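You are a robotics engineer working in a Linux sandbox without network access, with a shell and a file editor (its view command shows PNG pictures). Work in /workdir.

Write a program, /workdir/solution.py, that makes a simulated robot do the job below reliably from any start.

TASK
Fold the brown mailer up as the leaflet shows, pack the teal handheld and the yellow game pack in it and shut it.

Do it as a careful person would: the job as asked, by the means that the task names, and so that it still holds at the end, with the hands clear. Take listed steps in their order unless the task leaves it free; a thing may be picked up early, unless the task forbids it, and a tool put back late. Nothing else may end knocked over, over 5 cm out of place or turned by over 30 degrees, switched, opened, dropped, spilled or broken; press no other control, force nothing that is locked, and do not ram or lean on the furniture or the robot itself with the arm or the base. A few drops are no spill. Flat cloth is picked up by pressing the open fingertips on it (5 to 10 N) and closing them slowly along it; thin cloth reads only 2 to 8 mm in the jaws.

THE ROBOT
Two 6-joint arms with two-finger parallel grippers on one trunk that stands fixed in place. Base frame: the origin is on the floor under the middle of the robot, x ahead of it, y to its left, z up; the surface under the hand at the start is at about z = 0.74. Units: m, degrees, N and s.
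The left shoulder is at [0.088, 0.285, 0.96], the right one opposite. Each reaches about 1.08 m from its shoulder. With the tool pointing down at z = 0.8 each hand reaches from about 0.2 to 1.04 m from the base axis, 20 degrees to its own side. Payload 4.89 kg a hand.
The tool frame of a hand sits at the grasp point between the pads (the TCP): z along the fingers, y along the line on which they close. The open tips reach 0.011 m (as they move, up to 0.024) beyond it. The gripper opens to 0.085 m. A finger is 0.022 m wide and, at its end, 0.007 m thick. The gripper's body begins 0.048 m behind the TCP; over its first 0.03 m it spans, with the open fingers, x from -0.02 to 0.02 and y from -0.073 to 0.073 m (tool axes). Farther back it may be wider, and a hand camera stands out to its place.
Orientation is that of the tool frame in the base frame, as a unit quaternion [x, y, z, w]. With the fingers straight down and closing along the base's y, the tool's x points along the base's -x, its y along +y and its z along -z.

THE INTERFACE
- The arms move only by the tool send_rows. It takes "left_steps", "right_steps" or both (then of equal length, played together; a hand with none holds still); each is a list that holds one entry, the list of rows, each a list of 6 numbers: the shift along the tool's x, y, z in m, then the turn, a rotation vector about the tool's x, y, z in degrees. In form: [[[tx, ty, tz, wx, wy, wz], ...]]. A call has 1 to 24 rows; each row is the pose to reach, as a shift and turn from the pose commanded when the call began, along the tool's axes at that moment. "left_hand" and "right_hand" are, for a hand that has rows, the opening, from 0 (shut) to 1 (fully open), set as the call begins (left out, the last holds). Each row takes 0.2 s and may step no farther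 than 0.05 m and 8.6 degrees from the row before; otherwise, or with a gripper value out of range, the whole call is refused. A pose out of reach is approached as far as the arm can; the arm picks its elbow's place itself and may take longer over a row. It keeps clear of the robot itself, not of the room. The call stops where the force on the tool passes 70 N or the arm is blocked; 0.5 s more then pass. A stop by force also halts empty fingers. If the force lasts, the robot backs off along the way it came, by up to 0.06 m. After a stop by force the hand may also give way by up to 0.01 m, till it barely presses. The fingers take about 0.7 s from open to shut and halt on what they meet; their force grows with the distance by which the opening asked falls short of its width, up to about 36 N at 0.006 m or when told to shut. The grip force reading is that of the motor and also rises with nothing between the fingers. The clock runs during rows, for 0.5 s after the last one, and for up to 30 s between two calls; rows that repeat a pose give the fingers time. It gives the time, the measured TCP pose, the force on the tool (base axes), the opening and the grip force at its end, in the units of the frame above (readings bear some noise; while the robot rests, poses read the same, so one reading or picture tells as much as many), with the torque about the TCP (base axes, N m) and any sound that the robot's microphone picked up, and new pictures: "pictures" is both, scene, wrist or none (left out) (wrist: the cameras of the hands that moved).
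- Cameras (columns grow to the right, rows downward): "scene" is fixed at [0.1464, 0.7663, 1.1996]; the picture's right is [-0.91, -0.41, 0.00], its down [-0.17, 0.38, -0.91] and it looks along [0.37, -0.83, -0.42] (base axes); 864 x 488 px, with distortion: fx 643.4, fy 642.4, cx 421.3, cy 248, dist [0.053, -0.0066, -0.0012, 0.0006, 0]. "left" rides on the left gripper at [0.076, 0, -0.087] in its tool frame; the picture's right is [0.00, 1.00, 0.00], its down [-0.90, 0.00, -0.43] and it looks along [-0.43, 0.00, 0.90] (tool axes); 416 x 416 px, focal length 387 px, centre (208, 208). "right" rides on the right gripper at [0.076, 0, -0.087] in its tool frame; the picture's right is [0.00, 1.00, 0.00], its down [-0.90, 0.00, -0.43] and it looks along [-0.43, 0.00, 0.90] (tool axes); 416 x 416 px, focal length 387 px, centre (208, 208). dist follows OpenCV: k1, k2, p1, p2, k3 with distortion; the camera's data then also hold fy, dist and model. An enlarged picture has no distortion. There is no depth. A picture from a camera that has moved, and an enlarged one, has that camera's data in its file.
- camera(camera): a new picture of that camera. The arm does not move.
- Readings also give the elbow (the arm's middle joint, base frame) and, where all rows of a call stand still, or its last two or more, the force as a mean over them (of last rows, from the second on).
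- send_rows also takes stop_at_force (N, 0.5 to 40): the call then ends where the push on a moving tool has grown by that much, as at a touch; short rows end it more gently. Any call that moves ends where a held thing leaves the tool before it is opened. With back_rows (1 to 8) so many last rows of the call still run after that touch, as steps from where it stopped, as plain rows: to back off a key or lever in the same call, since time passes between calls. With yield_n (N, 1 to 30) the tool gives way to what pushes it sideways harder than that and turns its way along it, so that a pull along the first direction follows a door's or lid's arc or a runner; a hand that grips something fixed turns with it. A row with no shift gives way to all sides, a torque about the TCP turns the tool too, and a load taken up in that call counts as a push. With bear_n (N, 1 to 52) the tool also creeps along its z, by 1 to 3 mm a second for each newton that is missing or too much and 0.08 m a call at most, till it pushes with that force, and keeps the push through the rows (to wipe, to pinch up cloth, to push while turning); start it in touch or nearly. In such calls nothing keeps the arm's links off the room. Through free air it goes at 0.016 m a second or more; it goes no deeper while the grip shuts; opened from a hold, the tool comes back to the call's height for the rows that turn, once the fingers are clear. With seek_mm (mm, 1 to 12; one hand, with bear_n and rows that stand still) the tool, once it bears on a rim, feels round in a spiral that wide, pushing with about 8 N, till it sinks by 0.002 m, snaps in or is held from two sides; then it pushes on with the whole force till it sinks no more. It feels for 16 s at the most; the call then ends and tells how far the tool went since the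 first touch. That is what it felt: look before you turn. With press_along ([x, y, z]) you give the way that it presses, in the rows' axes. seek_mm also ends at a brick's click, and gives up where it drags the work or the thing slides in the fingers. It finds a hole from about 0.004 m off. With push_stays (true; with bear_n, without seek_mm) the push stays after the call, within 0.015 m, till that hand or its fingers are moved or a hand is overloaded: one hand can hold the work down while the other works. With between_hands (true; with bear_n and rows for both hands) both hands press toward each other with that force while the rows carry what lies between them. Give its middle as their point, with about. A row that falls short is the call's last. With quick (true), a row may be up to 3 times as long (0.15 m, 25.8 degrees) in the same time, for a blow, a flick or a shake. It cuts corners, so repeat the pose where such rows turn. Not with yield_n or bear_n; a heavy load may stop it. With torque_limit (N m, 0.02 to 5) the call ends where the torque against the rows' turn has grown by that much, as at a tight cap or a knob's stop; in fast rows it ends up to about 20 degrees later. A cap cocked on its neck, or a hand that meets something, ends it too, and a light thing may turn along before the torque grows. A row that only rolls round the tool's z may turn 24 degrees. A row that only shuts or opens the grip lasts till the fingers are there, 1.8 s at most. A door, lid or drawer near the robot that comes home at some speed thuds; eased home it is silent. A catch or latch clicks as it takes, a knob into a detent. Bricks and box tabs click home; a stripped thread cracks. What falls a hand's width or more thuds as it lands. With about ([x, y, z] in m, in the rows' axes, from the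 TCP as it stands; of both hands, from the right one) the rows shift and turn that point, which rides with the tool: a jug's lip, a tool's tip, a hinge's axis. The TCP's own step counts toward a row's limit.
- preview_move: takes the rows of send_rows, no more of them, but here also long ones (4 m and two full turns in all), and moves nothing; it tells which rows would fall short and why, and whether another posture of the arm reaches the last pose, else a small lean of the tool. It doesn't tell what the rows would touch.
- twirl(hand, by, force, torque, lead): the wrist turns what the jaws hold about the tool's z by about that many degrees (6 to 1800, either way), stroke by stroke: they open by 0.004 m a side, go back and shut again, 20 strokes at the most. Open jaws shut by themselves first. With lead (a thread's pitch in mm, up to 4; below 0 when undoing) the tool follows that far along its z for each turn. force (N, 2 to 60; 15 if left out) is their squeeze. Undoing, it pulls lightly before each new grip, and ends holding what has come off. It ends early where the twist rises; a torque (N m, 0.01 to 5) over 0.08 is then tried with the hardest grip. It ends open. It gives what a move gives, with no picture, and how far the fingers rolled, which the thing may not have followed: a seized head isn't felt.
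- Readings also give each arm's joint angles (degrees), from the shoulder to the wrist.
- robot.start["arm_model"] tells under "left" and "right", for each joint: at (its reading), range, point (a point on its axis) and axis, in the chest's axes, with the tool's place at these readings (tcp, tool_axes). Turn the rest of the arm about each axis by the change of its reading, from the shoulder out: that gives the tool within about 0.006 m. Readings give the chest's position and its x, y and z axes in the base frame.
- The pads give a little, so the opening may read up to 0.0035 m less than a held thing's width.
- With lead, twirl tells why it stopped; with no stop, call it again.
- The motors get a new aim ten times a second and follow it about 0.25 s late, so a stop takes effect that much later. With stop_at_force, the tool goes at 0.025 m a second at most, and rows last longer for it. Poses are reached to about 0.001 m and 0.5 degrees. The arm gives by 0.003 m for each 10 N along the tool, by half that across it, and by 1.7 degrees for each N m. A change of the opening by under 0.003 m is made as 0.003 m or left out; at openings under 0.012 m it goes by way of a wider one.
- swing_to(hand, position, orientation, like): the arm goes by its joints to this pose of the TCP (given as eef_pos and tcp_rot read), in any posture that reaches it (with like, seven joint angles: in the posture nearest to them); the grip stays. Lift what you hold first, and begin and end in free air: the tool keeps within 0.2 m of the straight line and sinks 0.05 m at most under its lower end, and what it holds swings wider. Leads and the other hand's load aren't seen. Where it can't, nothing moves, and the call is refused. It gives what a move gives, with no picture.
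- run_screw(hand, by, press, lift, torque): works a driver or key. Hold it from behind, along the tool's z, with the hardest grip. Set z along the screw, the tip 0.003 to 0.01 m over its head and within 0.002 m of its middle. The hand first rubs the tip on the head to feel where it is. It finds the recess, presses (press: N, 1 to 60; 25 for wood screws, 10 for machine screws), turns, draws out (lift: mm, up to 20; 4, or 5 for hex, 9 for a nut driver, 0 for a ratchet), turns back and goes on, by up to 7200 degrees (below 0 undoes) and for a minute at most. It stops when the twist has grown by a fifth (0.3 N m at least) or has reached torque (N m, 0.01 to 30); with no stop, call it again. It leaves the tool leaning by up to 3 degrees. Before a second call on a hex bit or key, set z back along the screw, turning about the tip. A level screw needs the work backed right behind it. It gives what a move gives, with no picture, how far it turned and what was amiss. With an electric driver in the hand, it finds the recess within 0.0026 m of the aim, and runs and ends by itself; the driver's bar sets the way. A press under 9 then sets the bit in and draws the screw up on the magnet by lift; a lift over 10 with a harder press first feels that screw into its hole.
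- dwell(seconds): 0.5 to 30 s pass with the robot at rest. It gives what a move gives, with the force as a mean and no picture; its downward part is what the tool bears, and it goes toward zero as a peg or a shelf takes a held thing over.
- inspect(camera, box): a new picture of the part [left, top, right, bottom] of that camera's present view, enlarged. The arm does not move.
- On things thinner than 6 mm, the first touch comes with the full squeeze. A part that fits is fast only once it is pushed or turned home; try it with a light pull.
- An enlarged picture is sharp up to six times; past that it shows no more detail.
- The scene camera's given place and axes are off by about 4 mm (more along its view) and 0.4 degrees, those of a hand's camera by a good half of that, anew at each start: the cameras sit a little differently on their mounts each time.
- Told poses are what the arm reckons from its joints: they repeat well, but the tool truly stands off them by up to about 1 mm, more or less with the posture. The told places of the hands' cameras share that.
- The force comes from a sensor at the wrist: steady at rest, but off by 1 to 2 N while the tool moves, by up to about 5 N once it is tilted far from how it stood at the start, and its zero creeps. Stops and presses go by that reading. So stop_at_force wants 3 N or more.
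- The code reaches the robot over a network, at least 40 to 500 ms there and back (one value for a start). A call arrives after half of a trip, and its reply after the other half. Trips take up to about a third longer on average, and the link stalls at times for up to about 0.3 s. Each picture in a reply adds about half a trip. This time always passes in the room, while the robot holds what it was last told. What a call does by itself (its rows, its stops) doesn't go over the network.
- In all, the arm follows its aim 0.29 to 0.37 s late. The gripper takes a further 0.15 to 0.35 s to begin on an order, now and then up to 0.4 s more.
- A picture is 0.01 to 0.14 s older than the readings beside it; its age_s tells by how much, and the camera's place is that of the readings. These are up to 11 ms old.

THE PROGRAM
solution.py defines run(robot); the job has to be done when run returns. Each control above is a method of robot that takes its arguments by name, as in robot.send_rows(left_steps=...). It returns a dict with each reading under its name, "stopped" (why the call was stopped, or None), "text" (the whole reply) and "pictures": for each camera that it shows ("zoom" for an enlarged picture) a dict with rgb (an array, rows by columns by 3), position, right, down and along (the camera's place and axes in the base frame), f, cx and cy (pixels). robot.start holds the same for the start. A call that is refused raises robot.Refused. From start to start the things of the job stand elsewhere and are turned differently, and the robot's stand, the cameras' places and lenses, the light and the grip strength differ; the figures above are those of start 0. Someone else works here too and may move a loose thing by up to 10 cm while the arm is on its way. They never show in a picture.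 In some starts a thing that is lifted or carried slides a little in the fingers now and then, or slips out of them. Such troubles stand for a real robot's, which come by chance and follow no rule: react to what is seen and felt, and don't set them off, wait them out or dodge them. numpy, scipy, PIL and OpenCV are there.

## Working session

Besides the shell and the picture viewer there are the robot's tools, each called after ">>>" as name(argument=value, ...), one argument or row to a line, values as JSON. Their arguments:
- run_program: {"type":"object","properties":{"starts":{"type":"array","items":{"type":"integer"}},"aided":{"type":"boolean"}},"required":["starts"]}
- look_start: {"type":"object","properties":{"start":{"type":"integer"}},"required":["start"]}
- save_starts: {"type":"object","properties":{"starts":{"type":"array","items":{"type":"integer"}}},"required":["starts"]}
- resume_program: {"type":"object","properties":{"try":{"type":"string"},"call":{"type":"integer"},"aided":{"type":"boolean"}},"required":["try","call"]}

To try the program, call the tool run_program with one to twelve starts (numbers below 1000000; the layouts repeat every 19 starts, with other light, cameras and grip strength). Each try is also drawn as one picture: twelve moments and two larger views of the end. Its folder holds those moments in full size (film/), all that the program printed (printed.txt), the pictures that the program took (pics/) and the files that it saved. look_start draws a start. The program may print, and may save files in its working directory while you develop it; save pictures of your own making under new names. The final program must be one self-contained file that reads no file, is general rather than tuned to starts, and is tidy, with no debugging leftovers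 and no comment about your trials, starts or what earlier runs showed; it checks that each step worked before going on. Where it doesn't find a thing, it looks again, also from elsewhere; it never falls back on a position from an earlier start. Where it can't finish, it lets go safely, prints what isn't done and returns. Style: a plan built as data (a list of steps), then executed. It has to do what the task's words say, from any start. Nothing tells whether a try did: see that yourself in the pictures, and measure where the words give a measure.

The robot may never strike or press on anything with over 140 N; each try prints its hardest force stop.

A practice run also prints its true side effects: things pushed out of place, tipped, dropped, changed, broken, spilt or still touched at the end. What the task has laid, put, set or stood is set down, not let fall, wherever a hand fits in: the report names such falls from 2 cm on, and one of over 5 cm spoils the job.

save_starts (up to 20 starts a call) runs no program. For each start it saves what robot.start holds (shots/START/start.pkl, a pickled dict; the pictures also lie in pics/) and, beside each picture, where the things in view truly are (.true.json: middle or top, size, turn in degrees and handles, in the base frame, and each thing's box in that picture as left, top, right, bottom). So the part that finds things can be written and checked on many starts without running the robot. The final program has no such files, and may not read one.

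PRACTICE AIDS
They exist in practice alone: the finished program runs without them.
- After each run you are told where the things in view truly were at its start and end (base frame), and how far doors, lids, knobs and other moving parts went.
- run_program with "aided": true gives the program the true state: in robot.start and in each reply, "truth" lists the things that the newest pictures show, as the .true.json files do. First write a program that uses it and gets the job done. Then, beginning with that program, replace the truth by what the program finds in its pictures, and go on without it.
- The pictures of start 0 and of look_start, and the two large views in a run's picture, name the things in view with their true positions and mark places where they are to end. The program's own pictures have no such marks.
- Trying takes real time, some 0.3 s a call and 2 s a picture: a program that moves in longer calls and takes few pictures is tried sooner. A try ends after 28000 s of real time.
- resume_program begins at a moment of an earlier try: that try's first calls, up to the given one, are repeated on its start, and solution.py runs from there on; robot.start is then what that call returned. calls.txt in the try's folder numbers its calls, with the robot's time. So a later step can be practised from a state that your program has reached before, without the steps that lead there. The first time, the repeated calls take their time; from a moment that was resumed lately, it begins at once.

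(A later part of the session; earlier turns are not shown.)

View /workdir/tmp/m0.png

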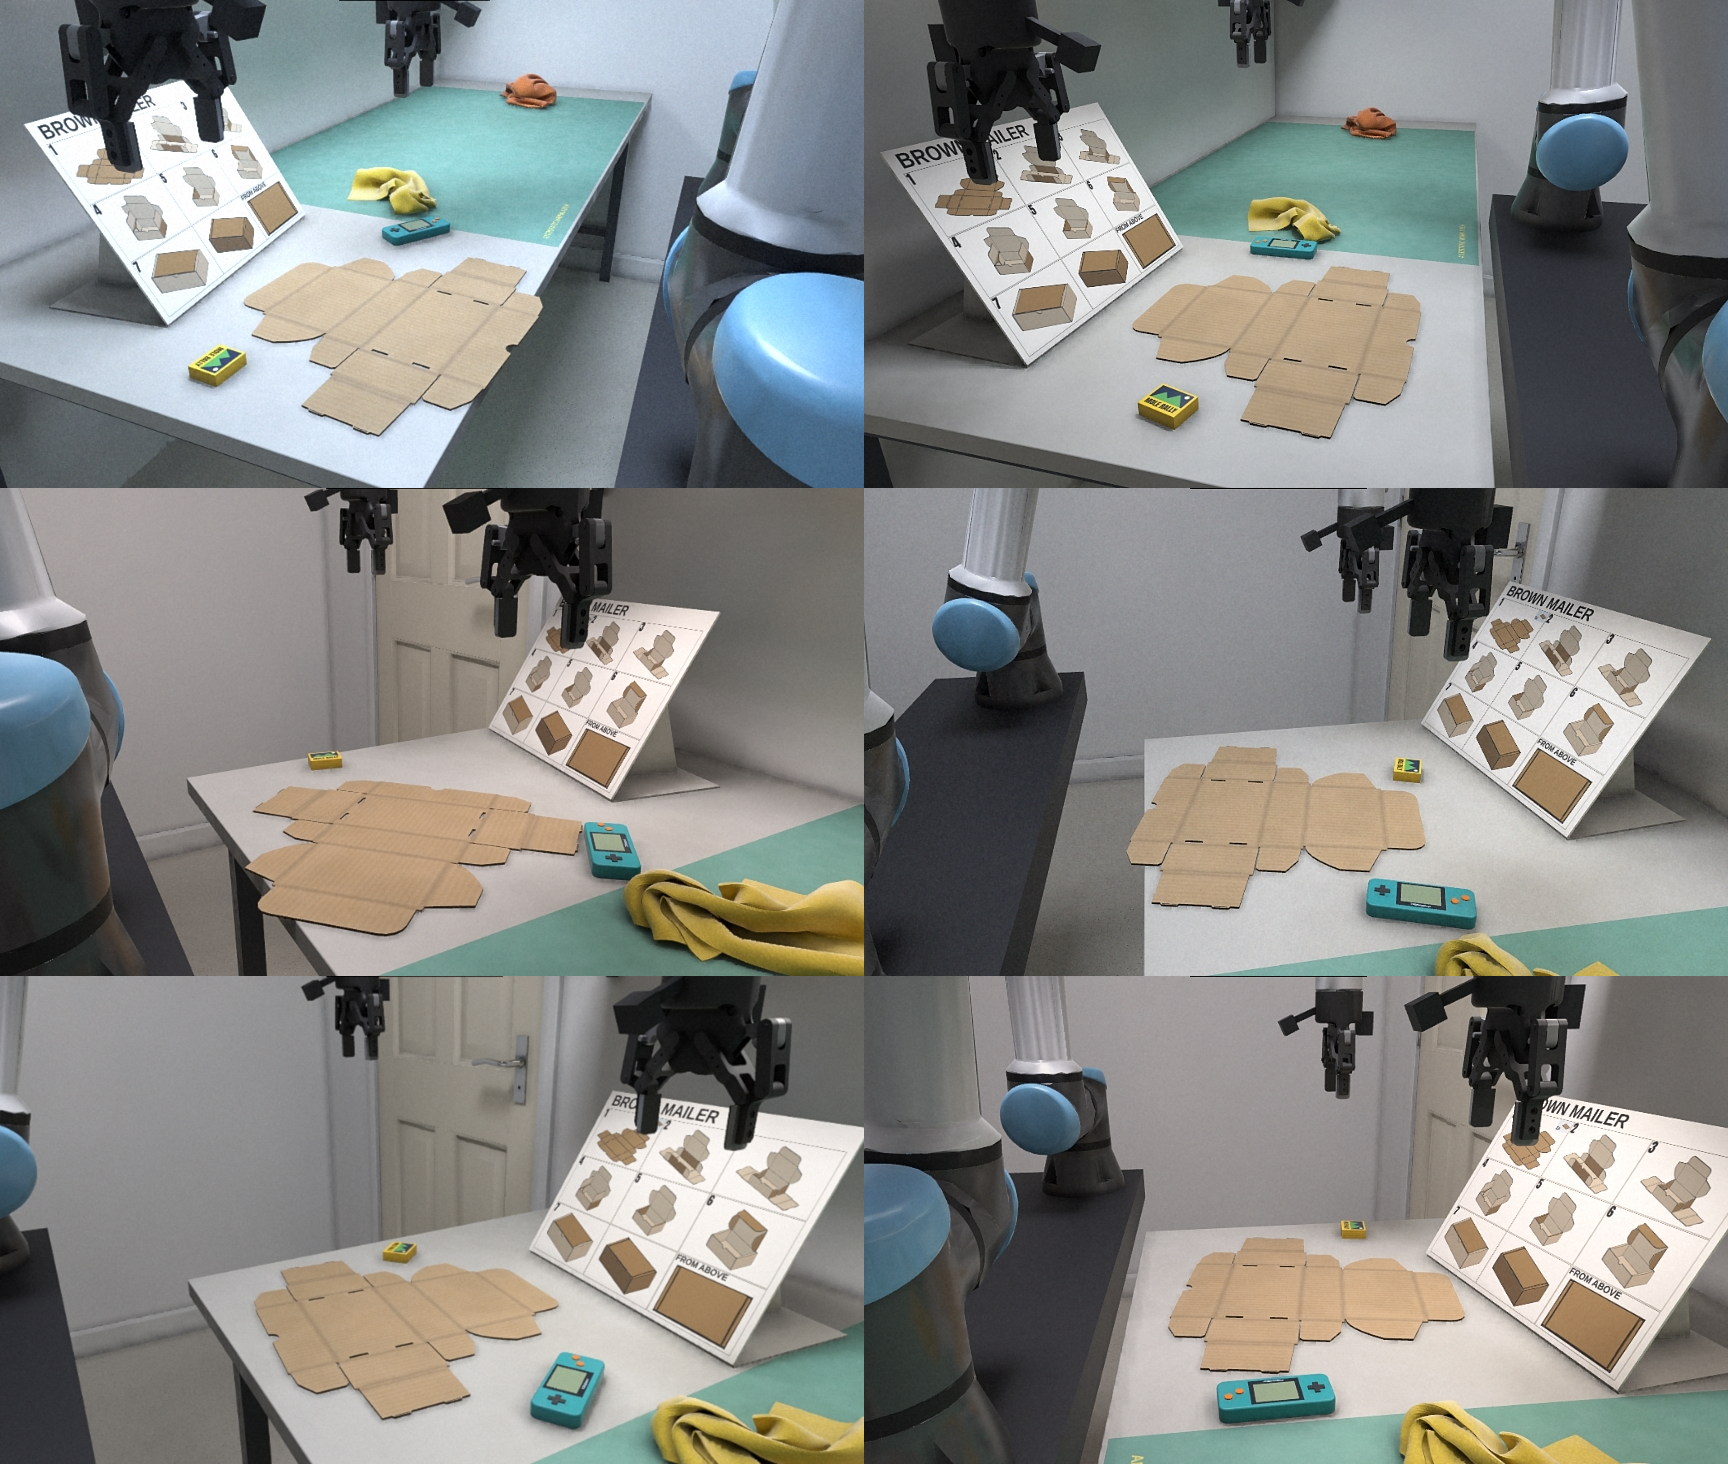

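View /workdir/tmp/m1.png

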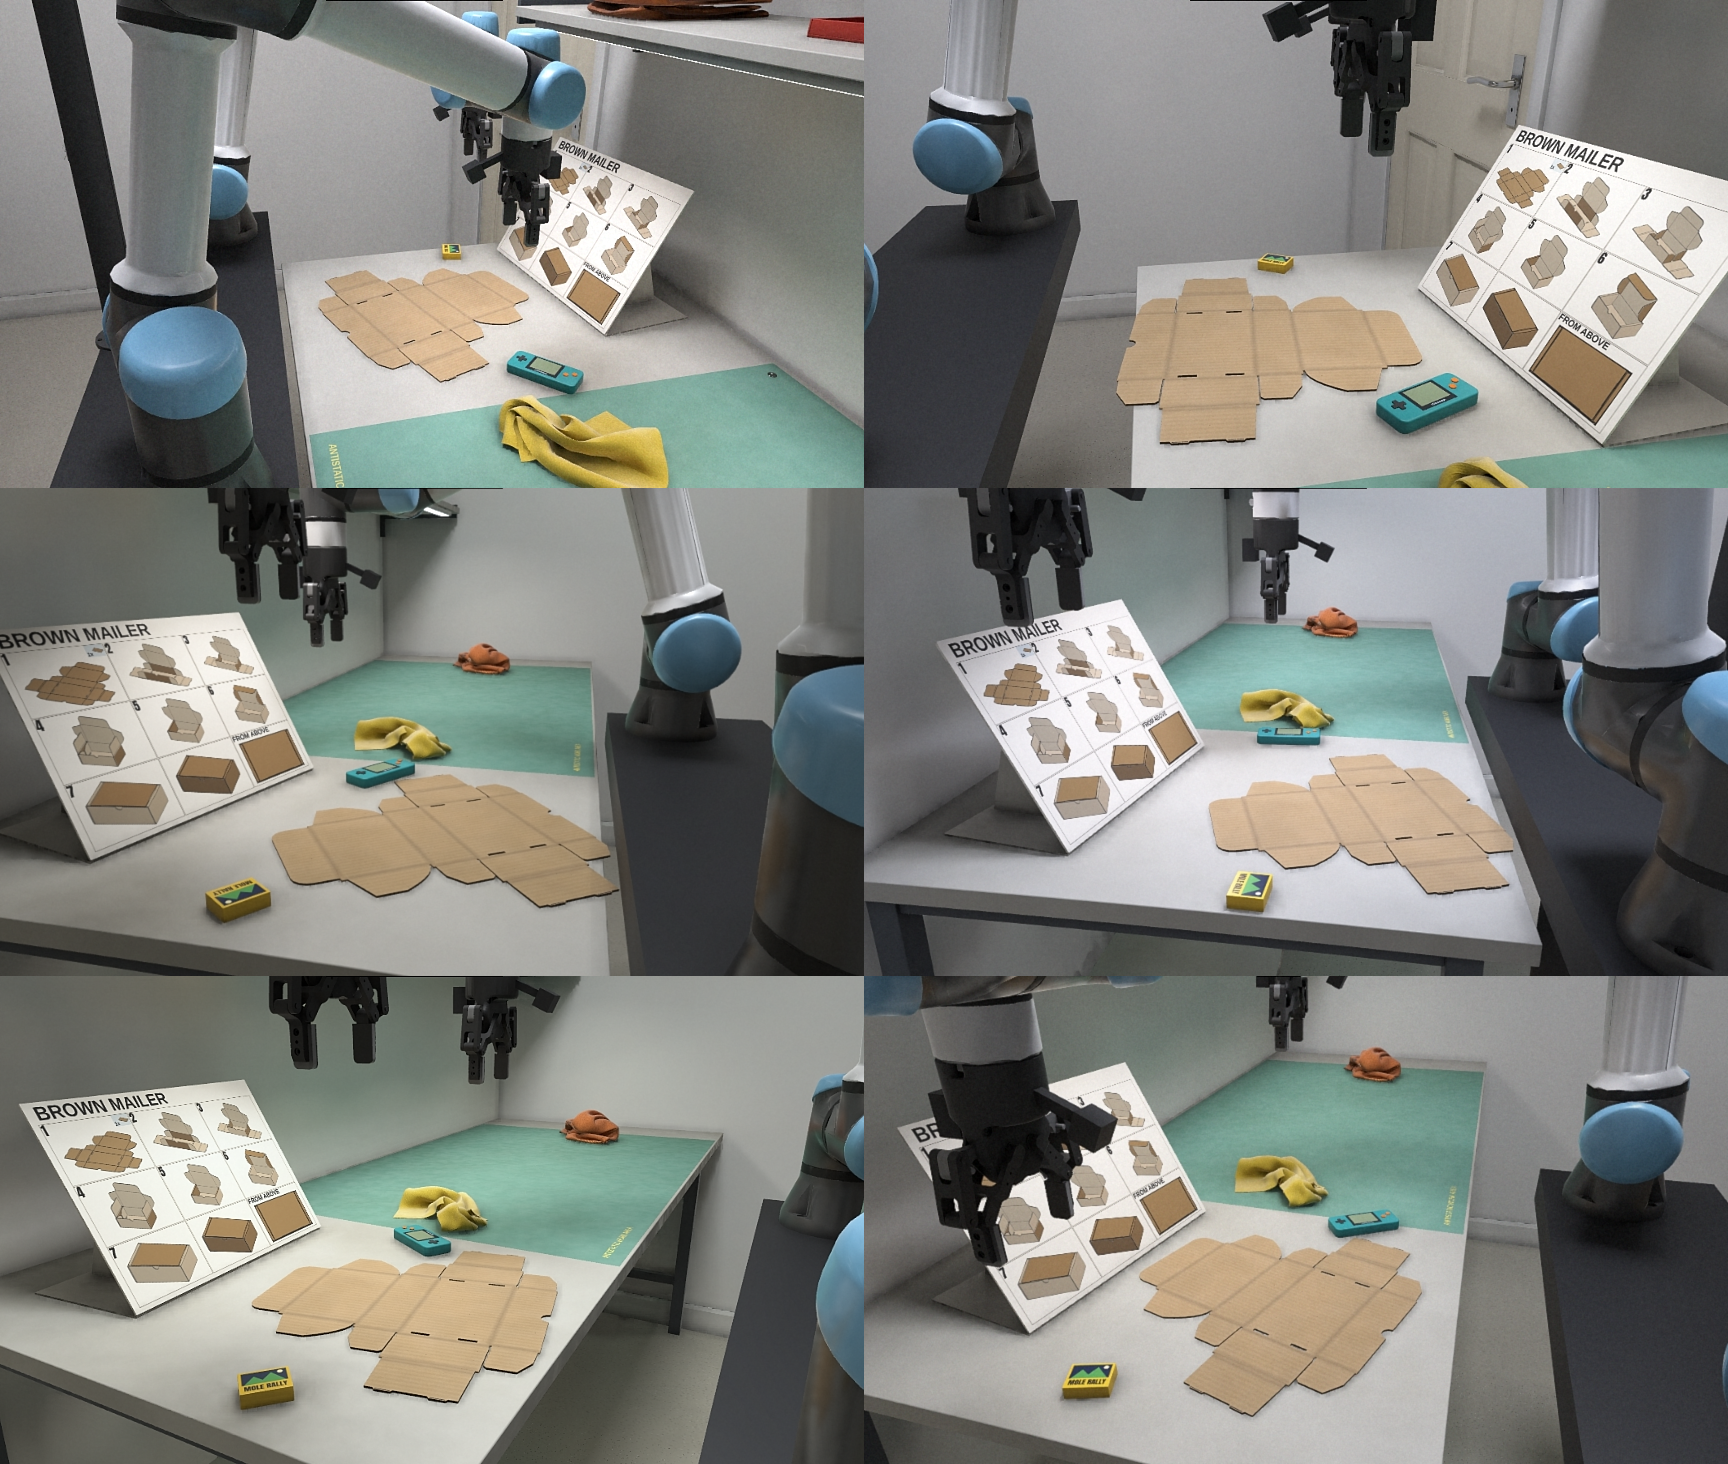

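View /workdir/tmp/m2.png

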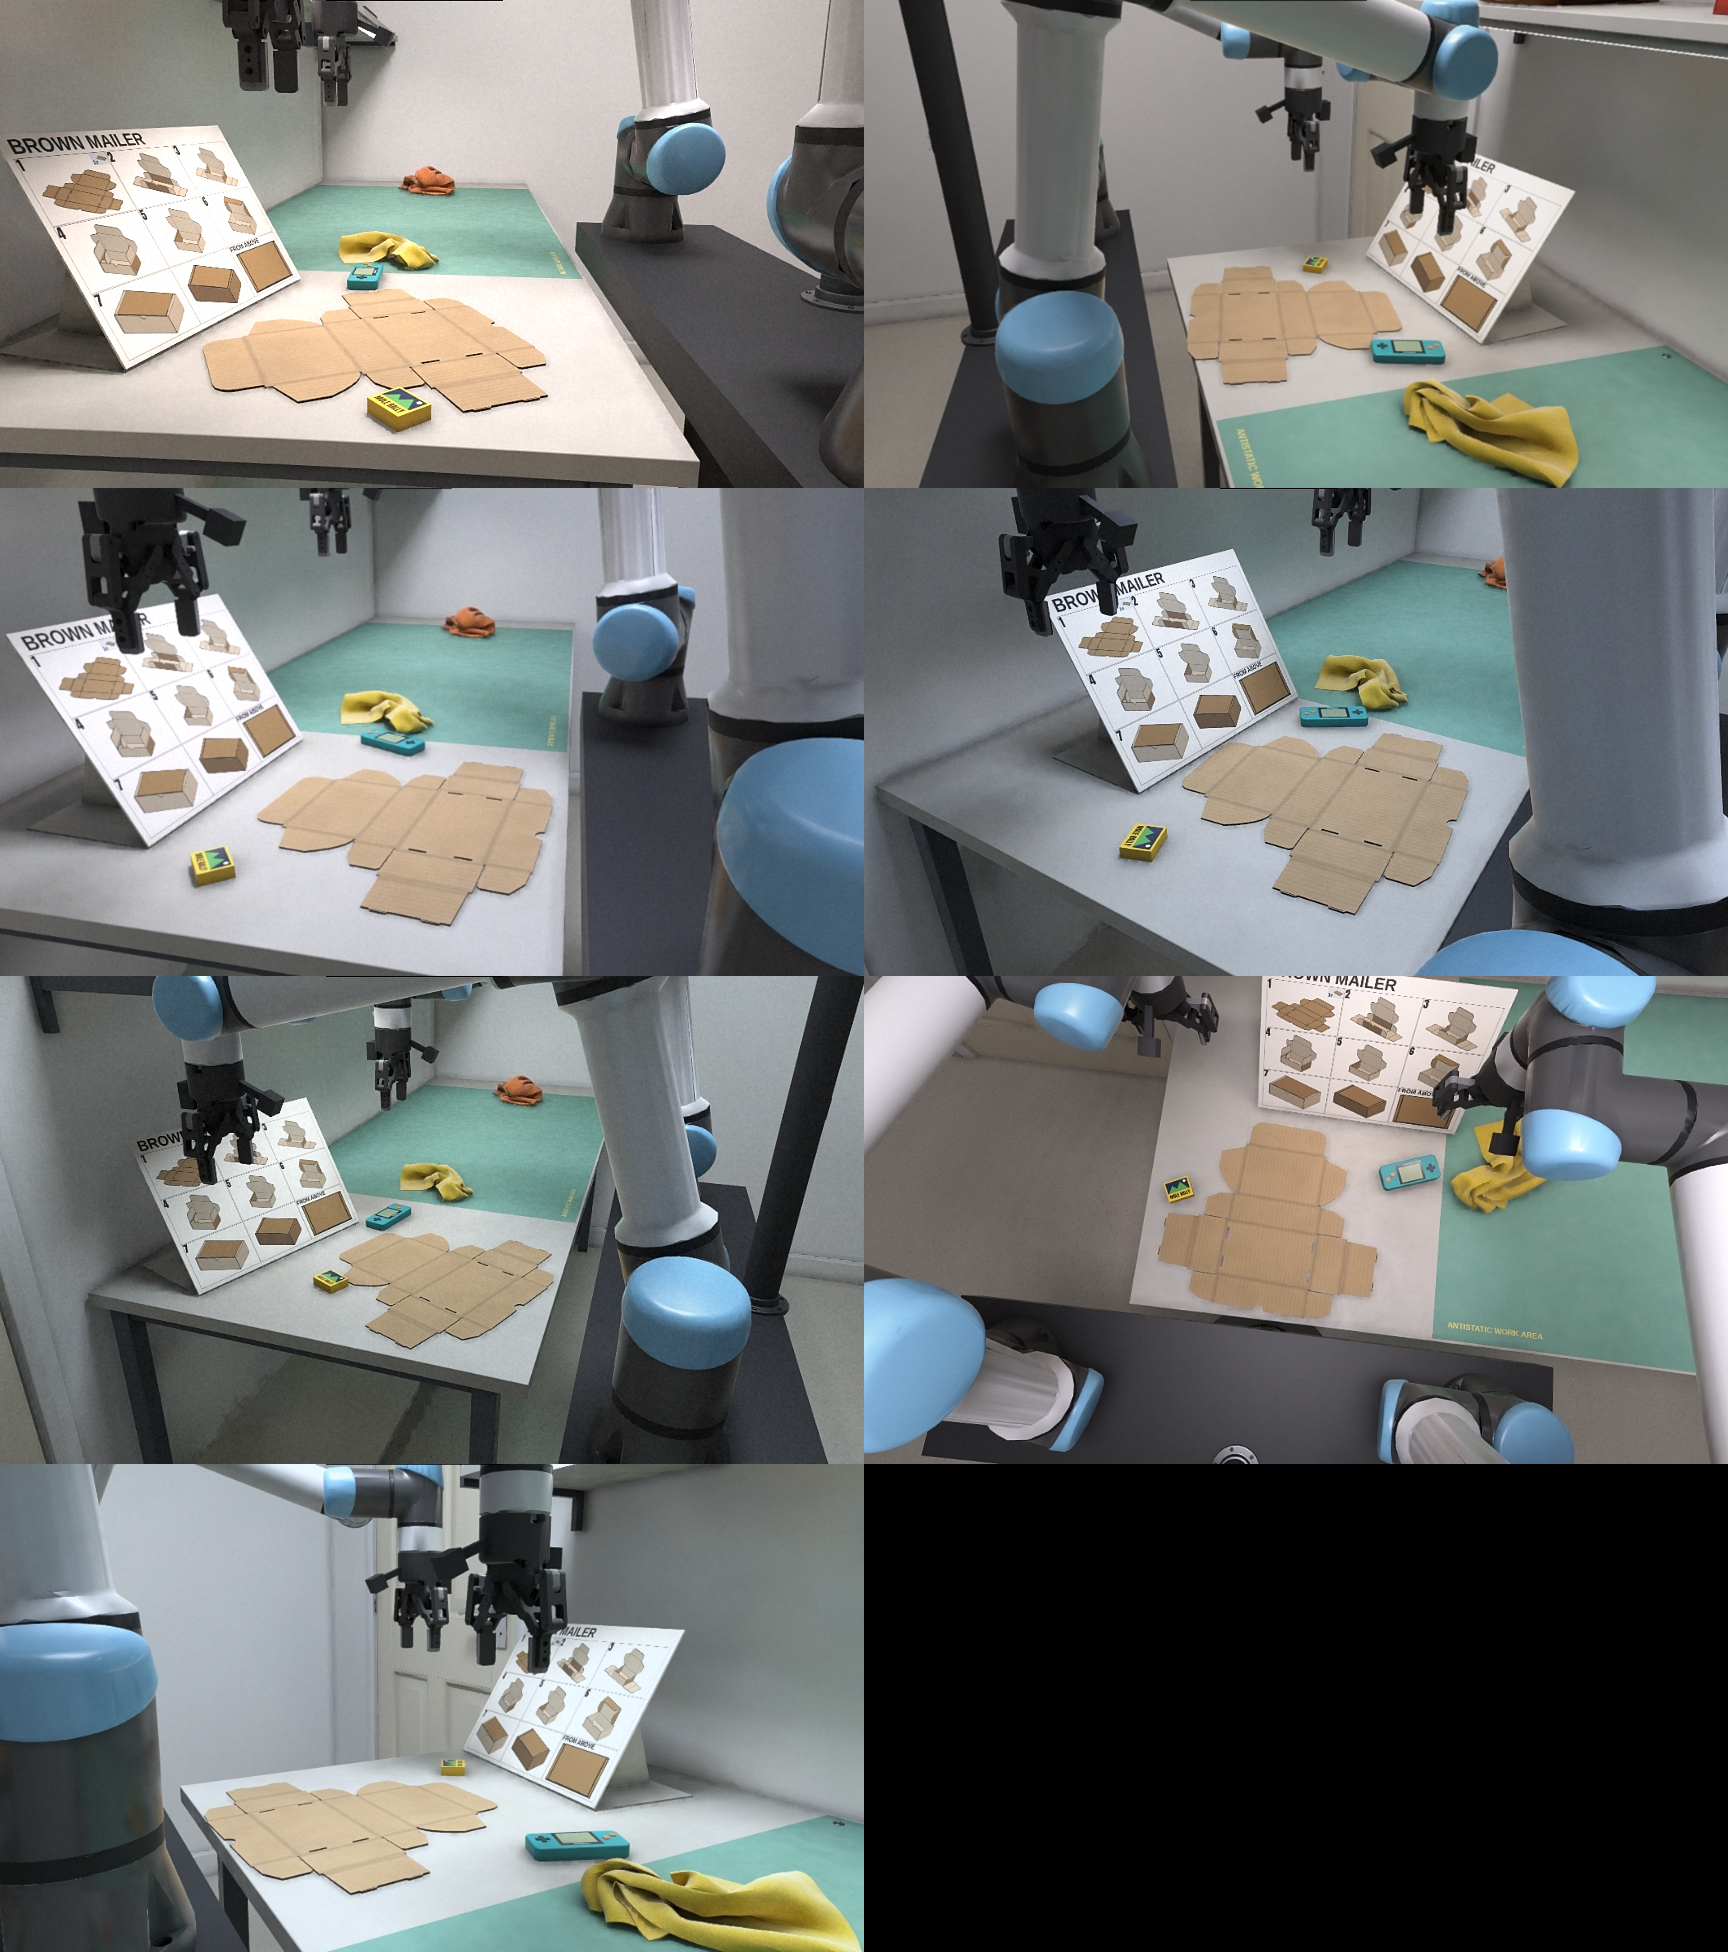

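```bash
cd /workdir; python3 -c "
import json,pickle,glob
for i in range(19):
    T={}
    for c in ['scene','left','right']:
        for x in json.load(open(f'shots/{i}/pics/000_{c}.true.json'))['things']: T[x['name']]=x
    s=pickle.load(open(f'shots/{i}/start.pkl','rb'))
    m=T['brown mailer'];h=T.get('teal handheld',{});g=T.get('yellow game pack',{})
    print(i,m['centre'],m['size'],m['yaw'],'|',h.get('centre'),h.get('size'),h.get('yaw'),'|',g.get('centre'),g.get('size'),g.get('yaw'), [n for n in T if not n.startswith('brown') and n not in('teal handheld','yellow game pack')])
    print('    ',s['left_eef_pos'],s['right_eef_pos'],s['chest position'],s['pictures']['scene']['position'], s['arm_model']['left']['point'][0],s['arm_model']['right']['point'][0], T['brown mailer inside']['size'] if 'brown mailer inside' in T else None)
"
```

```text
0 [0.431, 0.077, 0.741] [0.191, 0.113, 0.003] -95.0 | [0.582, -0.201, 0.749] [0.12, 0.052, 0.018] -124.0 | [0.631, 0.272, 0.748] [0.052, 0.042, 0.017] 87.0 []
     [0.5349, 0.3815, 1.0623] [0.5471, -0.1207, 1.0228] [0.0, 0.0001, 0.96] [0.1464 0.7663 1.1996] [0.06, 0.42, 0.0] [0.06, -0.42, 0.0] [0.147, 0.086]
1 [0.389, -0.003, 0.741] [0.191, 0.113, 0.003] -91.0 | [0.534, -0.268, 0.749] [0.12, 0.052, 0.018] 2.0 | [0.528, 0.221, 0.748] [0.052, 0.042, 0.017] 165.0 ['yellow cloth', 'mailer leaflet']
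     [0.6488, 0.2467, 1.0274] [0.6043, -0.3174, 1.0794] [0.0001, -0.0001, 0.9602] [0.2411 0.7206 1.1681] [0.06, 0.42, 0.0] [0.06, -0.42, 0.0] [0.147, 0.086]
2 [0.509, -0.121, 0.741] [0.191, 0.113, 0.003] 131.0 | [0.65, -0.34, 0.749] [0.12, 0.052, 0.018] 50.0 | [0.494, 0.152, 0.748] [0.052, 0.042, 0.017] -14.0 ['yellow cloth']
     [0.5872, 0.1678, 1.0643] [0.4935, -0.3726, 1.0199] [-0.0001, 0.0001, 0.9601] [ 0.0944 -0.8345  1.0926] [0.06, 0.42, 0.0] [0.06, -0.42, 0.0] [0.147, 0.086]
3 [0.399, 0.02, 0.741] [0.191, 0.113, 0.003] -106.0 | [0.588, -0.244, 0.749] [0.12, 0.052, 0.018] -22.0 | [0.699, 0.081, 0.748] [0.052, 0.042, 0.017] -114.0 ['mailer leaflet', 'yellow cloth']
     [0.655, 0.2581, 0.9891] [0.5881, -0.2192, 1.053] [0.0, 0.0, 0.9599] [ 0.3168 -0.8033  1.2157] [0.06, 0.42, 0.0] [0.06, -0.42, 0.0] [0.147, 0.086]
4 [0.49, 0.09, 0.741] [0.191, 0.113, 0.003] -96.0 | [0.609, -0.185, 0.749] [0.12, 0.052, 0.018] 32.0 | [0.657, 0.272, 0.748] [0.052, 0.042, 0.017] -140.0 ['yellow cloth', 'mailer leaflet']
     [0.6734, 0.437, 1.0664] [0.665, -0.2504, 1.0322] [-0.0, 0.0002, 0.9601] [ 0.1497 -0.6304  1.134 ] [0.06, 0.42, 0.0] [0.06, -0.42, 0.0] [0.147, 0.086]
5 [0.368, 0.016, 0.741] [0.191, 0.113, 0.003] -101.0 | [0.352, -0.268, 0.749] [0.12, 0.052, 0.018] -179.0 | [0.556, 0.242, 0.748] [0.052, 0.042, 0.017] -100.0 ['yellow cloth', 'mailer leaflet']
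     [0.5151, 0.2221, 1.0057] [0.5651, -0.2739, 1.032] [-0.0001, -0.0, 0.9598] [ 0.2838 -0.853   1.1385] [0.06, 0.42, 0.0] [0.06, -0.42, 0.0] [0.147, 0.086]
6 [0.384, 0.05, 0.741] [0.191, 0.113, 0.003] -71.0 | [0.58, -0.196, 0.749] [0.12, 0.052, 0.018] -48.0 | [0.572, 0.311, 0.748] [0.052, 0.042, 0.017] -104.0 ['mailer leaflet', 'yellow cloth']
     [0.6204, 0.3114, 0.9787] [0.5436, -0.1369, 0.987] [0.0, 0.0001, 0.9598] [ 0.1517 -1.0293  1.3708] [0.06, 0.42, 0.0] [0.06, -0.42, 0.0] [0.147, 0.086]
7 [0.386, 0.003, 0.741] [0.191, 0.113, 0.003] -97.0 | [0.615, -0.2, 0.749] [0.12, 0.052, 0.018] 21.0 | [0.522, 0.257, 0.748] [0.052, 0.042, 0.017] -34.0 ['yellow cloth']
     [0.6334, 0.2177, 1.0493] [0.5188, -0.2116, 1.0655] [-0.0001, 0.0, 0.96] [ 0.32   -0.8031  1.1823] [0.06, 0.42, 0.0] [0.06, -0.42, 0.0] [0.147, 0.086]
8 [0.336, -0.041, 0.741] [0.191, 0.113, 0.003] -54.0 | [0.535, -0.207, 0.749] [0.12, 0.052, 0.018] -121.0 | [0.552, 0.238, 0.748] [0.052, 0.042, 0.017] 55.0 ['yellow cloth', 'mailer leaflet']
     [0.5393, 0.155, 1.0613] [0.6529, -0.2818, 0.9638] [0.0001, -0.0, 0.96] [0.2246 0.7926 1.0866] [0.06, 0.42, 0.0] [0.06, -0.42, 0.0] [0.147, 0.086]
9 [0.318, 0.065, 0.741] [0.191, 0.113, 0.003] -70.0 | [0.526, -0.209, 0.749] [0.12, 0.052, 0.018] -174.0 | [0.491, 0.326, 0.748] [0.052, 0.042, 0.017] 88.0 ['yellow cloth', 'mailer leaflet']
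     [0.6413, 0.4284, 1.0804] [0.5414, -0.1474, 0.9937] [-0.0, 0.0001, 0.96] [0.3523 0.954  1.1595] [0.06, 0.42, 0.0] [0.06, -0.42, 0.0] [0.147, 0.086]
10 [0.481, 0.012, 0.741] [0.191, 0.113, 0.003] -78.0 | [0.656, -0.191, 0.749] [0.12, 0.052, 0.018] -31.0 | [0.567, 0.295, 0.748] [0.052, 0.042, 0.017] -133.0 []
     [0.516, 0.2192, 1.0776] [0.532, -0.1759, 1.0324] [-0.0001, 0.0001, 0.9599] [0.1346 0.7324 1.1067] [0.06, 0.42, 0.0] [0.06, -0.42, 0.0] [0.147, 0.086]
11 [0.475, -0.056, 0.741] [0.191, 0.113, 0.003] -106.0 | [0.457, -0.325, 0.749] [0.12, 0.052, 0.018] -146.0 | [0.687, 0.175, 0.748] [0.052, 0.042, 0.017] -161.0 ['yellow cloth']
     [0.6554, 0.2555, 0.9948] [0.6147, -0.3957, 1.0457] [-0.0003, -0.0, 0.9601] [0.2952 0.6566 1.2431] [0.06, 0.42, 0.0] [0.06, -0.42, 0.0] [0.147, 0.086]
12 [0.448, 0.027, 0.741] [0.191, 0.113, 0.003] -62.0 | [0.571, -0.239, 0.749] [0.12, 0.052, 0.018] -87.0 | [0.455, 0.257, 0.748] [0.052, 0.042, 0.017] 134.0 ['yellow cloth', 'mailer leaflet']
     [0.5636, 0.2834, 1.0671] [0.6197, -0.2473, 1.0516] [-0.0, 0.0, 0.96] [0.3847 0.856  1.0538] [0.06, 0.42, 0.0] [0.06, -0.42, 0.0] [0.147, 0.086]
13 [0.354, 0.04, 0.741] [0.191, 0.113, 0.003] -101.0 | [0.58, -0.167, 0.749] [0.12, 0.052, 0.018] -17.0 | [0.541, 0.215, 0.748] [0.052, 0.042, 0.017] 55.0 ['yellow cloth']
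     [0.5118, 0.2281, 0.9844] [0.5757, -0.2094, 1.0088] [-0.0, -0.0, 0.96] [ 0.1249 -1.0254  1.3435] [0.06, 0.42, 0.0] [0.06, -0.42, 0.0] [0.147, 0.086]
14 [0.326, -0.036, 0.741] [0.191, 0.113, 0.003] -95.0 | [0.498, -0.307, 0.749] [0.12, 0.052, 0.018] -24.0 | [0.59, 0.147, 0.748] [0.052, 0.042, 0.017] 130.0 ['yellow cloth', 'mailer leaflet']
     [0.59, 0.1793, 1.0318] [0.643, -0.432, 1.0792] [-0.0, -0.0001, 0.9599] [0.1966 0.7148 1.1447] [0.06, 0.42, 0.0] [0.06, -0.42, 0.0] [0.147, 0.086]
15 [0.354, -0.089, 0.741] [0.191, 0.113, 0.003] -82.0 | [0.531, -0.297, 0.749] [0.12, 0.052, 0.018] 35.0 | [0.556, 0.158, 0.748] [0.052, 0.042, 0.017] 111.0 ['yellow cloth', 'mailer leaflet']
     [0.6234, 0.1536, 1.0324] [0.5332, -0.3014, 1.0483] [-0.0, 0.0001, 0.96] [0.0531 0.6161 1.2427] [0.06, 0.42, 0.0] [0.06, -0.42, 0.0] [0.147, 0.086]
16 [0.39, 0.013, 0.741] [0.191, 0.113, 0.003] -111.0 | [0.642, -0.224, 0.749] [0.12, 0.052, 0.018] -103.0 | [0.634, 0.092, 0.748] [0.052, 0.042, 0.017] 155.0 ['yellow cloth', 'mailer leaflet']
     [0.6828, 0.2873, 1.036] [0.6334, -0.2443, 1.0151] [0.0002, 0.0001, 0.96] [0.1286 1.0444 1.3524] [0.06, 0.42, 0.0] [0.06, -0.42, 0.0] [0.147, 0.086]
17 [0.313, -0.005, 0.741] [0.191, 0.113, 0.003] -93.0 | [0.516, -0.277, 0.749] [0.12, 0.052, 0.018] 110.0 | [0.424, 0.194, 0.748] [0.052, 0.042, 0.017] -64.0 ['mailer leaflet', 'yellow cloth']
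     [0.6148, 0.1687, 1.0265] [0.5167, -0.2958, 1.0706] [0.0001, 0.0, 0.96] [ 0.2084 -0.0652  1.7481] [0.06, 0.42, 0.0] [0.06, -0.42, 0.0] [0.147, 0.086]
18 [0.35, -0.087, 0.741] [0.191, 0.113, 0.003] -87.0 | [0.605, -0.336, 0.749] [0.12, 0.052, 0.018] -22.0 | [0.676, 0.059, 0.748] [0.052, 0.042, 0.017] 57.0 ['mailer leaflet', 'yellow cloth']
     [0.6072, 0.0629, 0.976] [0.4932, -0.3375, 0.9857] [0.0, -0.0001, 0.96] [ 0.054  -0.9112  1.052 ] [0.06, 0.42, 0.0] [0.06, -0.42, 0.0] [0.147, 0.086]
```

```bash
cd /workdir; cat > tmp/geom.py <<'E'
import json,numpy as np,collections
acc=collections.defaultdict(list)
other={}
for i in range(19):
    T={}
    for c in ['scene','left','right']:
        for x in json.load(open(f'shots/{i}/pics/000_{c}.true.json'))['things']: T[x['name']]=x
    m=T['brown mailer']; 
    # frame: v towards lid, u to the right
    c=np.array(m['centre'][:2])
    far=T['brown mailer tuck flap']['centre'][:2] if 'brown mailer tuck flap' in T else T['brown mailer lid']['centre'][:2]
    v=np.array(far)-c; v/=np.linalg.norm(v); u=np.array([v[1],-v[0]])
    for n,x in T.items():
        if n.startswith('brown mailer '):
            f=lambda p:[(np.array(p[:2])-c)@u,(np.array(p[:2])-c)@v]
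            if 'pivot' in x: acc[n].append(f(x['centre'])+f(x['pivot'])+(f(x['handles'][0]) if 'handles' in x else [0,0])+[np.array(x['axis'][:2])@u,np.array(x['axis'][:2])@v]+x['shut_open'])
            elif 'top' in x: acc[n].append(f(x['top']))
        elif n in('mailer leaflet','yellow cloth'): print(i,n,x['centre'],x['size'],x['yaw'],x.get('tilt'),x.get('foot_top_z'))
np.set_printoptions(precision=1,suppress=True,linewidth=200)
for n,a in sorted(acc.items()):
    a=np.array(a); mu=a.mean(0); mu[:6]*=1000
    print(n,len(a),mu, (a.std(0)*1000)[:6])
E
python3 tmp/geom.py
```

```text
Traceback (most recent call last):
  File "/workdir/tmp/geom.py", line 18, in <module>
    elif n in('mailer leaflet','yellow cloth'): print(i,n,x['centre'],x['size'],x['yaw'],x.get('tilt'),x.get('foot_top_z'))
                                                                      ~^^^^^^^^
KeyError: 'size'
```

```bash
cd /workdir; cat > solution.py <<'E'
import numpy as np
from scipy.spatial.transform import Rotation as Rot
def run(robot):
    r=robot.inspect(camera='scene',box=[0,115,330,380])
    print(r['text'])
    r=robot.inspect(camera='scene',box=[0,130,150,260])
    r=robot.inspect(camera='scene',box=[120,130,280,260])
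    r=robot.inspect(camera='scene',box=[60,200,220,360])
    r=robot.inspect(camera='scene',box=[160,180,310,320])
    r=robot.inspect(camera='scene',box=[190,280,560,430])
E
```

```text
(no output)
```

>>> run_program(
  starts=[12],
  aided=true,
)

```text
start 12: the program ran to its end; ended at 4 s after 6 calls; force stops 0; side effects: none; picture: runs/002_start12/film.png
truly, at the start (base frame, m): brown mailer middle [0.448, 0.027, 0.741], turned -62.0 degrees; teal handheld middle [0.571, -0.239, 0.749], turned -87.0 degrees; brown mailer inside top [0.451, 0.029, 0.743], turned -62.0 degrees; yellow game pack middle [0.455, 0.257, 0.748], turned 134.0 degrees; brown mailer left lid wing middle [0.55, 0.201, 0.741], turned to 0.0 degrees (shut 90.0, open 0.0); brown mailer right inner wall middle [0.537, -0.142, 0.741], turned to 0.0 degrees (shut 90.0, open 0.0); yellow cloth middle [0.54, -0.414, 0.756], its own corners [[0.515, -0.345, 0.741], [0.464, -0.428, 0.741], [0.594, -0.533, 0.741], [0.634, -0.355, 0.741]], 34% lying open; brown mailer right wall top middle [0.522, -0.113, 0.741], turned to 0.0 degrees (shut 90.0, open 0.0); brown mailer left back ear middle [0.468, 0.17, 0.741], turned to 0.0 degrees (shut 90.0, open 0.0); mailer leaflet middle [0.825, -0.044, 0.873], turned -103.0 degrees; brown mailer right outer wall middle [0.506, -0.084, 0.741], turned to -0.0 degrees (shut 90.0, open 0.0); brown mailer tuck flap middle [0.67, 0.144, 0.741], turned to -0.0 degrees (shut 90.0, open 0.0); brown mailer lid middle [0.599, 0.107, 0.741], turned to -0.0 degrees (shut 90.0, open 0.0); brown mailer right back ear middle [0.578, -0.037, 0.741], turned to 0.0 degrees (shut 90.0, open 0.0); brown mailer right front ear middle [0.428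, -0.116, 0.741], turned to -0.0 degrees (shut 90.0, open 0.0); brown mailer back wall middle [0.524, 0.067, 0.741], turned to -0.0 degrees (shut 90.0, open 0.0)
truly, at the end (base frame, m): brown mailer middle [0.448, 0.027, 0.741], turned -62.0 degrees; teal handheld middle [0.571, -0.239, 0.749], turned -87.0 degrees; brown mailer inside top [0.451, 0.029, 0.743], turned -62.0 degrees; yellow game pack middle [0.455, 0.257, 0.748], turned 134.0 degrees; brown mailer left lid wing middle [0.55, 0.201, 0.741], turned to 0.0 degrees (shut 90.0, open 0.0); brown mailer right inner wall middle [0.537, -0.142, 0.741], turned to 0.0 degrees (shut 90.0, open 0.0); yellow cloth middle [0.54, -0.414, 0.756], its own corners [[0.515, -0.345, 0.741], [0.464, -0.428, 0.741], [0.594, -0.533, 0.741], [0.634, -0.355, 0.741]], 34% lying open; brown mailer right wall top middle [0.522, -0.113, 0.741], turned to 0.0 degrees (shut 90.0, open 0.0); brown mailer left back ear middle [0.468, 0.17, 0.741], turned to 0.0 degrees (shut 90.0, open 0.0); mailer leaflet middle [0.825, -0.044, 0.873], turned -103.0 degrees; brown mailer right outer wall middle [0.506, -0.084, 0.741], turned to -0.0 degrees (shut 90.0, open 0.0); brown mailer tuck flap middle [0.67, 0.144, 0.741], turned to -0.0 degrees (shut 90.0, open 0.0); brown mailer lid middle [0.599, 0.107, 0.741], turned to -0.0 degrees (shut 90.0, open 0.0); brown mailer right back ear middle [0.578, -0.037, 0.741], turned to 0.0 degrees (shut 90.0, open 0.0); brown mailer right front ear middle [0.428, -0.116, 0.741], turned to -0.0 degrees (shut 90.0, open 0.0); brown mailer back wall middle [0.524, 0.067, 0.741], turned to -0.0 degrees (shut 90.0, open 0.0)
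truly, parts that move: brown mailer left lid wing turns from 90 (shut) to 0 (open) degrees: 0 at the start, 0 to 0 on the way, 0 at the end; brown mailer right inner wall turns from 90 (shut) to 0 (open) degrees: 0 at the start, 0 to 0 on the way, 0 at the end; brown mailer right wall top turns from 90 (shut) to 0 (open) degrees: 0 at the start, 0 to 0 on the way, 0 at the end; brown mailer left back ear turns from 90 (shut) to 0 (open) degrees: 0 at the start, 0 to 0 on the way, 0 at the end; brown mailer right outer wall turns from 90 (shut) to 0 (open) degrees: -0 at the start, -0 to -0 on the way, -0 at the end; brown mailer tuck flap turns from 90 (shut) to 0 (open) degrees: -0 at the start, -0 to -0 on the way, -0 at the end; brown mailer lid turns from 90 (shut) to 0 (open) degrees: -0 at the start, -0 to -0 on the way, -0 at the end; brown mailer right back ear turns from 90 (shut) to 0 (open) degrees: 0 at the start, 0 to 0 on the way, 0 at the end
1.84 times; it has an f, cx and cy of its own
```

```bash
cd /workdir; sed -i "s/print(i,n,x\['centre'\],x\['size'\].*/print(i,x) if n=='mailer leaflet' else 0/" tmp/geom.py; python3 tmp/geom.py; ls -R runs; cat runs/002_start12/calls.txt
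```

```text
1 {'name': 'mailer leaflet', 'centre': [0.825, -0.025, 0.873], 'size': [0.42, 0.193, 0.265], 'yaw': -92.0, 'tilt': 0, 'foot_top_z': [0.74, 1.005], 'box': [262, 203, 416, 416]}
3 {'name': 'mailer leaflet', 'centre': [0.913, 0.073, 0.873], 'size': [0.42, 0.193, 0.265], 'yaw': -85.0, 'tilt': 0, 'foot_top_z': [0.74, 1.005], 'box': [269, 293, 416, 416]}
runs:
002_start12

runs/002_start12:
calls.txt
film
film.png
pics
printed.txt
solution.py

runs/002_start12/film:
00_0s.png
01_0s.png
02_0s.png
03_0s.png
04_0s.png
05_0s.png
06_4s.png
07_4s.png
08_4s.png
09_4s.png
10_4s.png
11_4s.png

runs/002_start12/pics:
000_left.json
000_left.png
000_right.json
000_right.png
000_scene.json
000_scene.png
001_zoom.json
001_zoom.png
002_zoom.json
002_zoom.png
003_zoom.json
003_zoom.png
004_zoom.json
004_zoom.png
005_zoom.json
005_zoom.png
006_zoom.json
006_zoom.png
1 0.2 s inspect
2 0.9 s inspect
3 1.6 s inspect
4 2.2 s inspect
5 2.8 s inspect
6 3.5 s inspectTraceback (most recent call last):
  File "/workdir/tmp/geom.py", line 11, in <module>
    far=T['brown mailer tuck flap']['centre'][:2] if 'brown mailer tuck flap' in T else T['brown mailer lid']['centre'][:2]
                                                                                        ~^^^^^^^^^^^^^^^^^^^^
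KeyError: 'brown mailer lid'
```

```bash
cd /workdir; python3 - <<'E'
s=open('tmp/geom.py').read()
s=s.replace("""    far=T['brown mailer tuck flap']['centre'][:2] if 'brown mailer tuck flap' in T else T['brown mailer lid']['centre'][:2]
    v=np.array(far)-c; v/=np.linalg.norm(v); u=np.array([v[1],-v[0]])""","""    a=np.radians(m['yaw']); u=np.array([np.cos(a),np.sin(a)]); v=np.array([-u[1],u[0]])""")
open('tmp/geom.py','w').write(s)
E
python3 tmp/geom.py
python3 -c "
from PIL import Image
ims=[Image.open(f'runs/002_start12/pics/00{i}_zoom.png') for i in range(1,7)]
print([i.size for i in ims])
W=Image.new('RGB',(1500,1400))
x=y=0
for j,i in enumerate(ims[1:5]): W.paste(i,((j%2)*750,(j//2)*700))
W.save('tmp/a.png')
"
```

```text
1 {'name': 'mailer leaflet', 'centre': [0.825, -0.025, 0.873], 'size': [0.42, 0.193, 0.265], 'yaw': -92.0, 'tilt': 0, 'foot_top_z': [0.74, 1.005], 'box': [262, 203, 416, 416]}
3 {'name': 'mailer leaflet', 'centre': [0.913, 0.073, 0.873], 'size': [0.42, 0.193, 0.265], 'yaw': -85.0, 'tilt': 0, 'foot_top_z': [0.74, 1.005], 'box': [269, 293, 416, 416]}
4 {'name': 'mailer leaflet', 'centre': [0.927, -0.043, 0.873], 'size': [0.42, 0.193, 0.265], 'yaw': -97.0, 'tilt': 0, 'foot_top_z': [0.74, 1.005], 'box': [197, 240, 416, 416]}
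5 {'name': 'mailer leaflet', 'centre': [0.777, -0.074, 0.873], 'size': [0.42, 0.193, 0.265], 'yaw': -81.0, 'tilt': 0, 'foot_top_z': [0.74, 1.005], 'box': [189, 215, 416, 416]}
6 {'name': 'mailer leaflet', 'centre': [0.807, 0.114, 0.873], 'size': [0.42, 0.193, 0.265], 'yaw': -82.0, 'tilt': 0, 'foot_top_z': [0.74, 1.005], 'box': [236, 288, 416, 416]}
8 {'name': 'mailer leaflet', 'centre': [0.808, -0.04, 0.873], 'size': [0.42, 0.193, 0.265], 'yaw': -105.0, 'tilt': 0, 'foot_top_z': [0.74, 1.005], 'box': [220, 141, 416, 416]}
9 {'name': 'mailer leaflet', 'centre': [0.8, 0.05, 0.873], 'size': [0.42, 0.193, 0.265], 'yaw': -98.0, 'tilt': 0, 'foot_top_z': [0.74, 1.005], 'box': [186, 251, 416, 416]}
12 {'name': 'mailer leaflet', 'centre': [0.825, -0.044, 0.873], 'size': [0.42, 0.193, 0.265], 'yaw': -103.0, 'tilt': 0, 'foot_top_z': [0.74, 1.005], 'box': [189, 169, 416, 416]}
14 {'name': 'mailer leaflet', 'centre': [0.778, -0.095, 0.873], 'size': [0.42, 0.193, 0.265], 'yaw': -94.0, 'tilt': 0, 'foot_top_z': [0.74, 1.005], 'box': [299, 126, 416, 416]}
15 {'name': 'mailer leaflet', 'centre': [0.737, -0.139, 0.873], 'size': [0.42, 0.193, 0.265], 'yaw': -92.0, 'tilt': 0, 'foot_top_z': [0.74, 1.005], 'box': [147, 200, 416, 416]}
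16 {'name': 'mailer leaflet', 'centre': [0.86, -0.022, 0.873], 'size': [0.42, 0.193, 0.265], 'yaw': -109.0, 'tilt': 0, 'foot_top_z': [0.74, 1.005], 'box': [203, 183, 416, 416]}
17 {'name': 'mailer leaflet', 'centre': [0.715, -0.158, 0.873], 'size': [0.42, 0.193, 0.265], 'yaw': -92.0, 'tilt': 0, 'foot_top_z': [0.74, 1.005], 'box': [119, 186, 416, 416]}
18 {'name': 'mailer leaflet', 'centre': [0.855, -0.032, 0.873], 'size': [0.42, 0.193, 0.265], 'yaw': -96.0, 'tilt': 0, 'foot_top_z': [0.74, 1.005], 'box': [278, 336, 377, 416]}
brown mailer back wall 16 [ 0.3 86.   0.2 56.4  0.   0.   1.  -0.  90.   0. ] [0.5 0.3 0.4 0.4 0.  0. ]
brown mailer front wall 2 [  0.8 -86.    0.5 -56.3   0.    0.   -1.    0.   90.    0. ] [0.3 0.3 0.1 0.3 0.  0. ]
brown mailer inside 19 [-0.  4.] [0.4 0.2]
brown mailer left back ear 18 [-117.2   84.8  -92.3   86.8 -136.7   81.     0.     1.    90.     0. ] [0.6 0.6 0.5 0.5 0.6 0.7]
brown mailer left front ear 4 [-117.9  -84.7  -92.5  -86.7 -136.9  -80.4    0.     1.    90.     0. ] [0.3 0.4 0.6 0.4 0.5 0.5]
brown mailer left inner wall 13 [-190.6    0.4 -161.7    0.4 -211.9    0.4    0.     1.    90.     0. ] [0.4 0.7 0.4 0.6 0.5 0.7]
brown mailer left lid wing 17 [-105.8  171.4  -84.   168.8 -126.   183.2    0.     1.    90.     0. ] [0.8 0.6 0.7 0.5 0.9 0.7]
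brown mailer left outer wall 10 [-125.7    0.4  -95.8    0.2    0.     0.     0.     1.    90.     0. ] [0.4 0.5 0.5 0.5 0.  0. ]
brown mailer left wall top 13 [-158.4    0.3 -154.5    0.3    0.     0.     0.     1.    90.     0. ] [0.4 0.5 0.4 0.6 0.  0. ]
brown mailer lid 16 [  0.5 170.3   0.3 115.4   0.    0.    1.   -0.   90.    0. ] [0.9 0.4 0.8 0.4 0.  0. ]
brown mailer right back ear 17 [117.5  84.4  92.6  86.4 137.1  80.3  -0.   -1.   90.    0. ] [0.5 0.7 0.4 0.6 0.5 0.7]
brown mailer right front ear 6 [117.3 -84.9  92.3 -87.1 137.1 -81.3  -0.   -1.   90.    0. ] [0.6 0.3 0.4 0.1 0.4 0.3]
brown mailer right inner wall 12 [190.9  -0.2 161.7  -0.4 212.   -0.1  -0.   -1.   90.    0. ] [0.4 0.8 0.3 0.8 0.5 0.9]
brown mailer right lid wing 16 [106.5 171.   84.8 168.4 126.8 182.5  -0.   -1.   90.    0. ] [0.8 0.6 1.  0.6 0.9 0.7]
brown mailer right outer wall 11 [125.6  -0.2  96.1  -0.1   0.    0.   -0.   -1.   90.    0. ] [0.3 0.5 0.3 0.6 0.  0. ]
brown mailer right wall top 11 [158.5  -0.1 155.   -0.3   0.    0.   -0.   -1.   90.    0. ] [0.3 0.6 0.4 0.8 0.  0. ]
brown mailer tuck flap 14 [  0.5 251.    0.5 224.9   0.6 269.3   1.   -0.   90.    0. ] [1.3 0.3 1.1 0.3 1.3 0.3]
[(864, 486), (864, 486), (864, 486), (864, 486), (864, 486), (864, 486)]
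```

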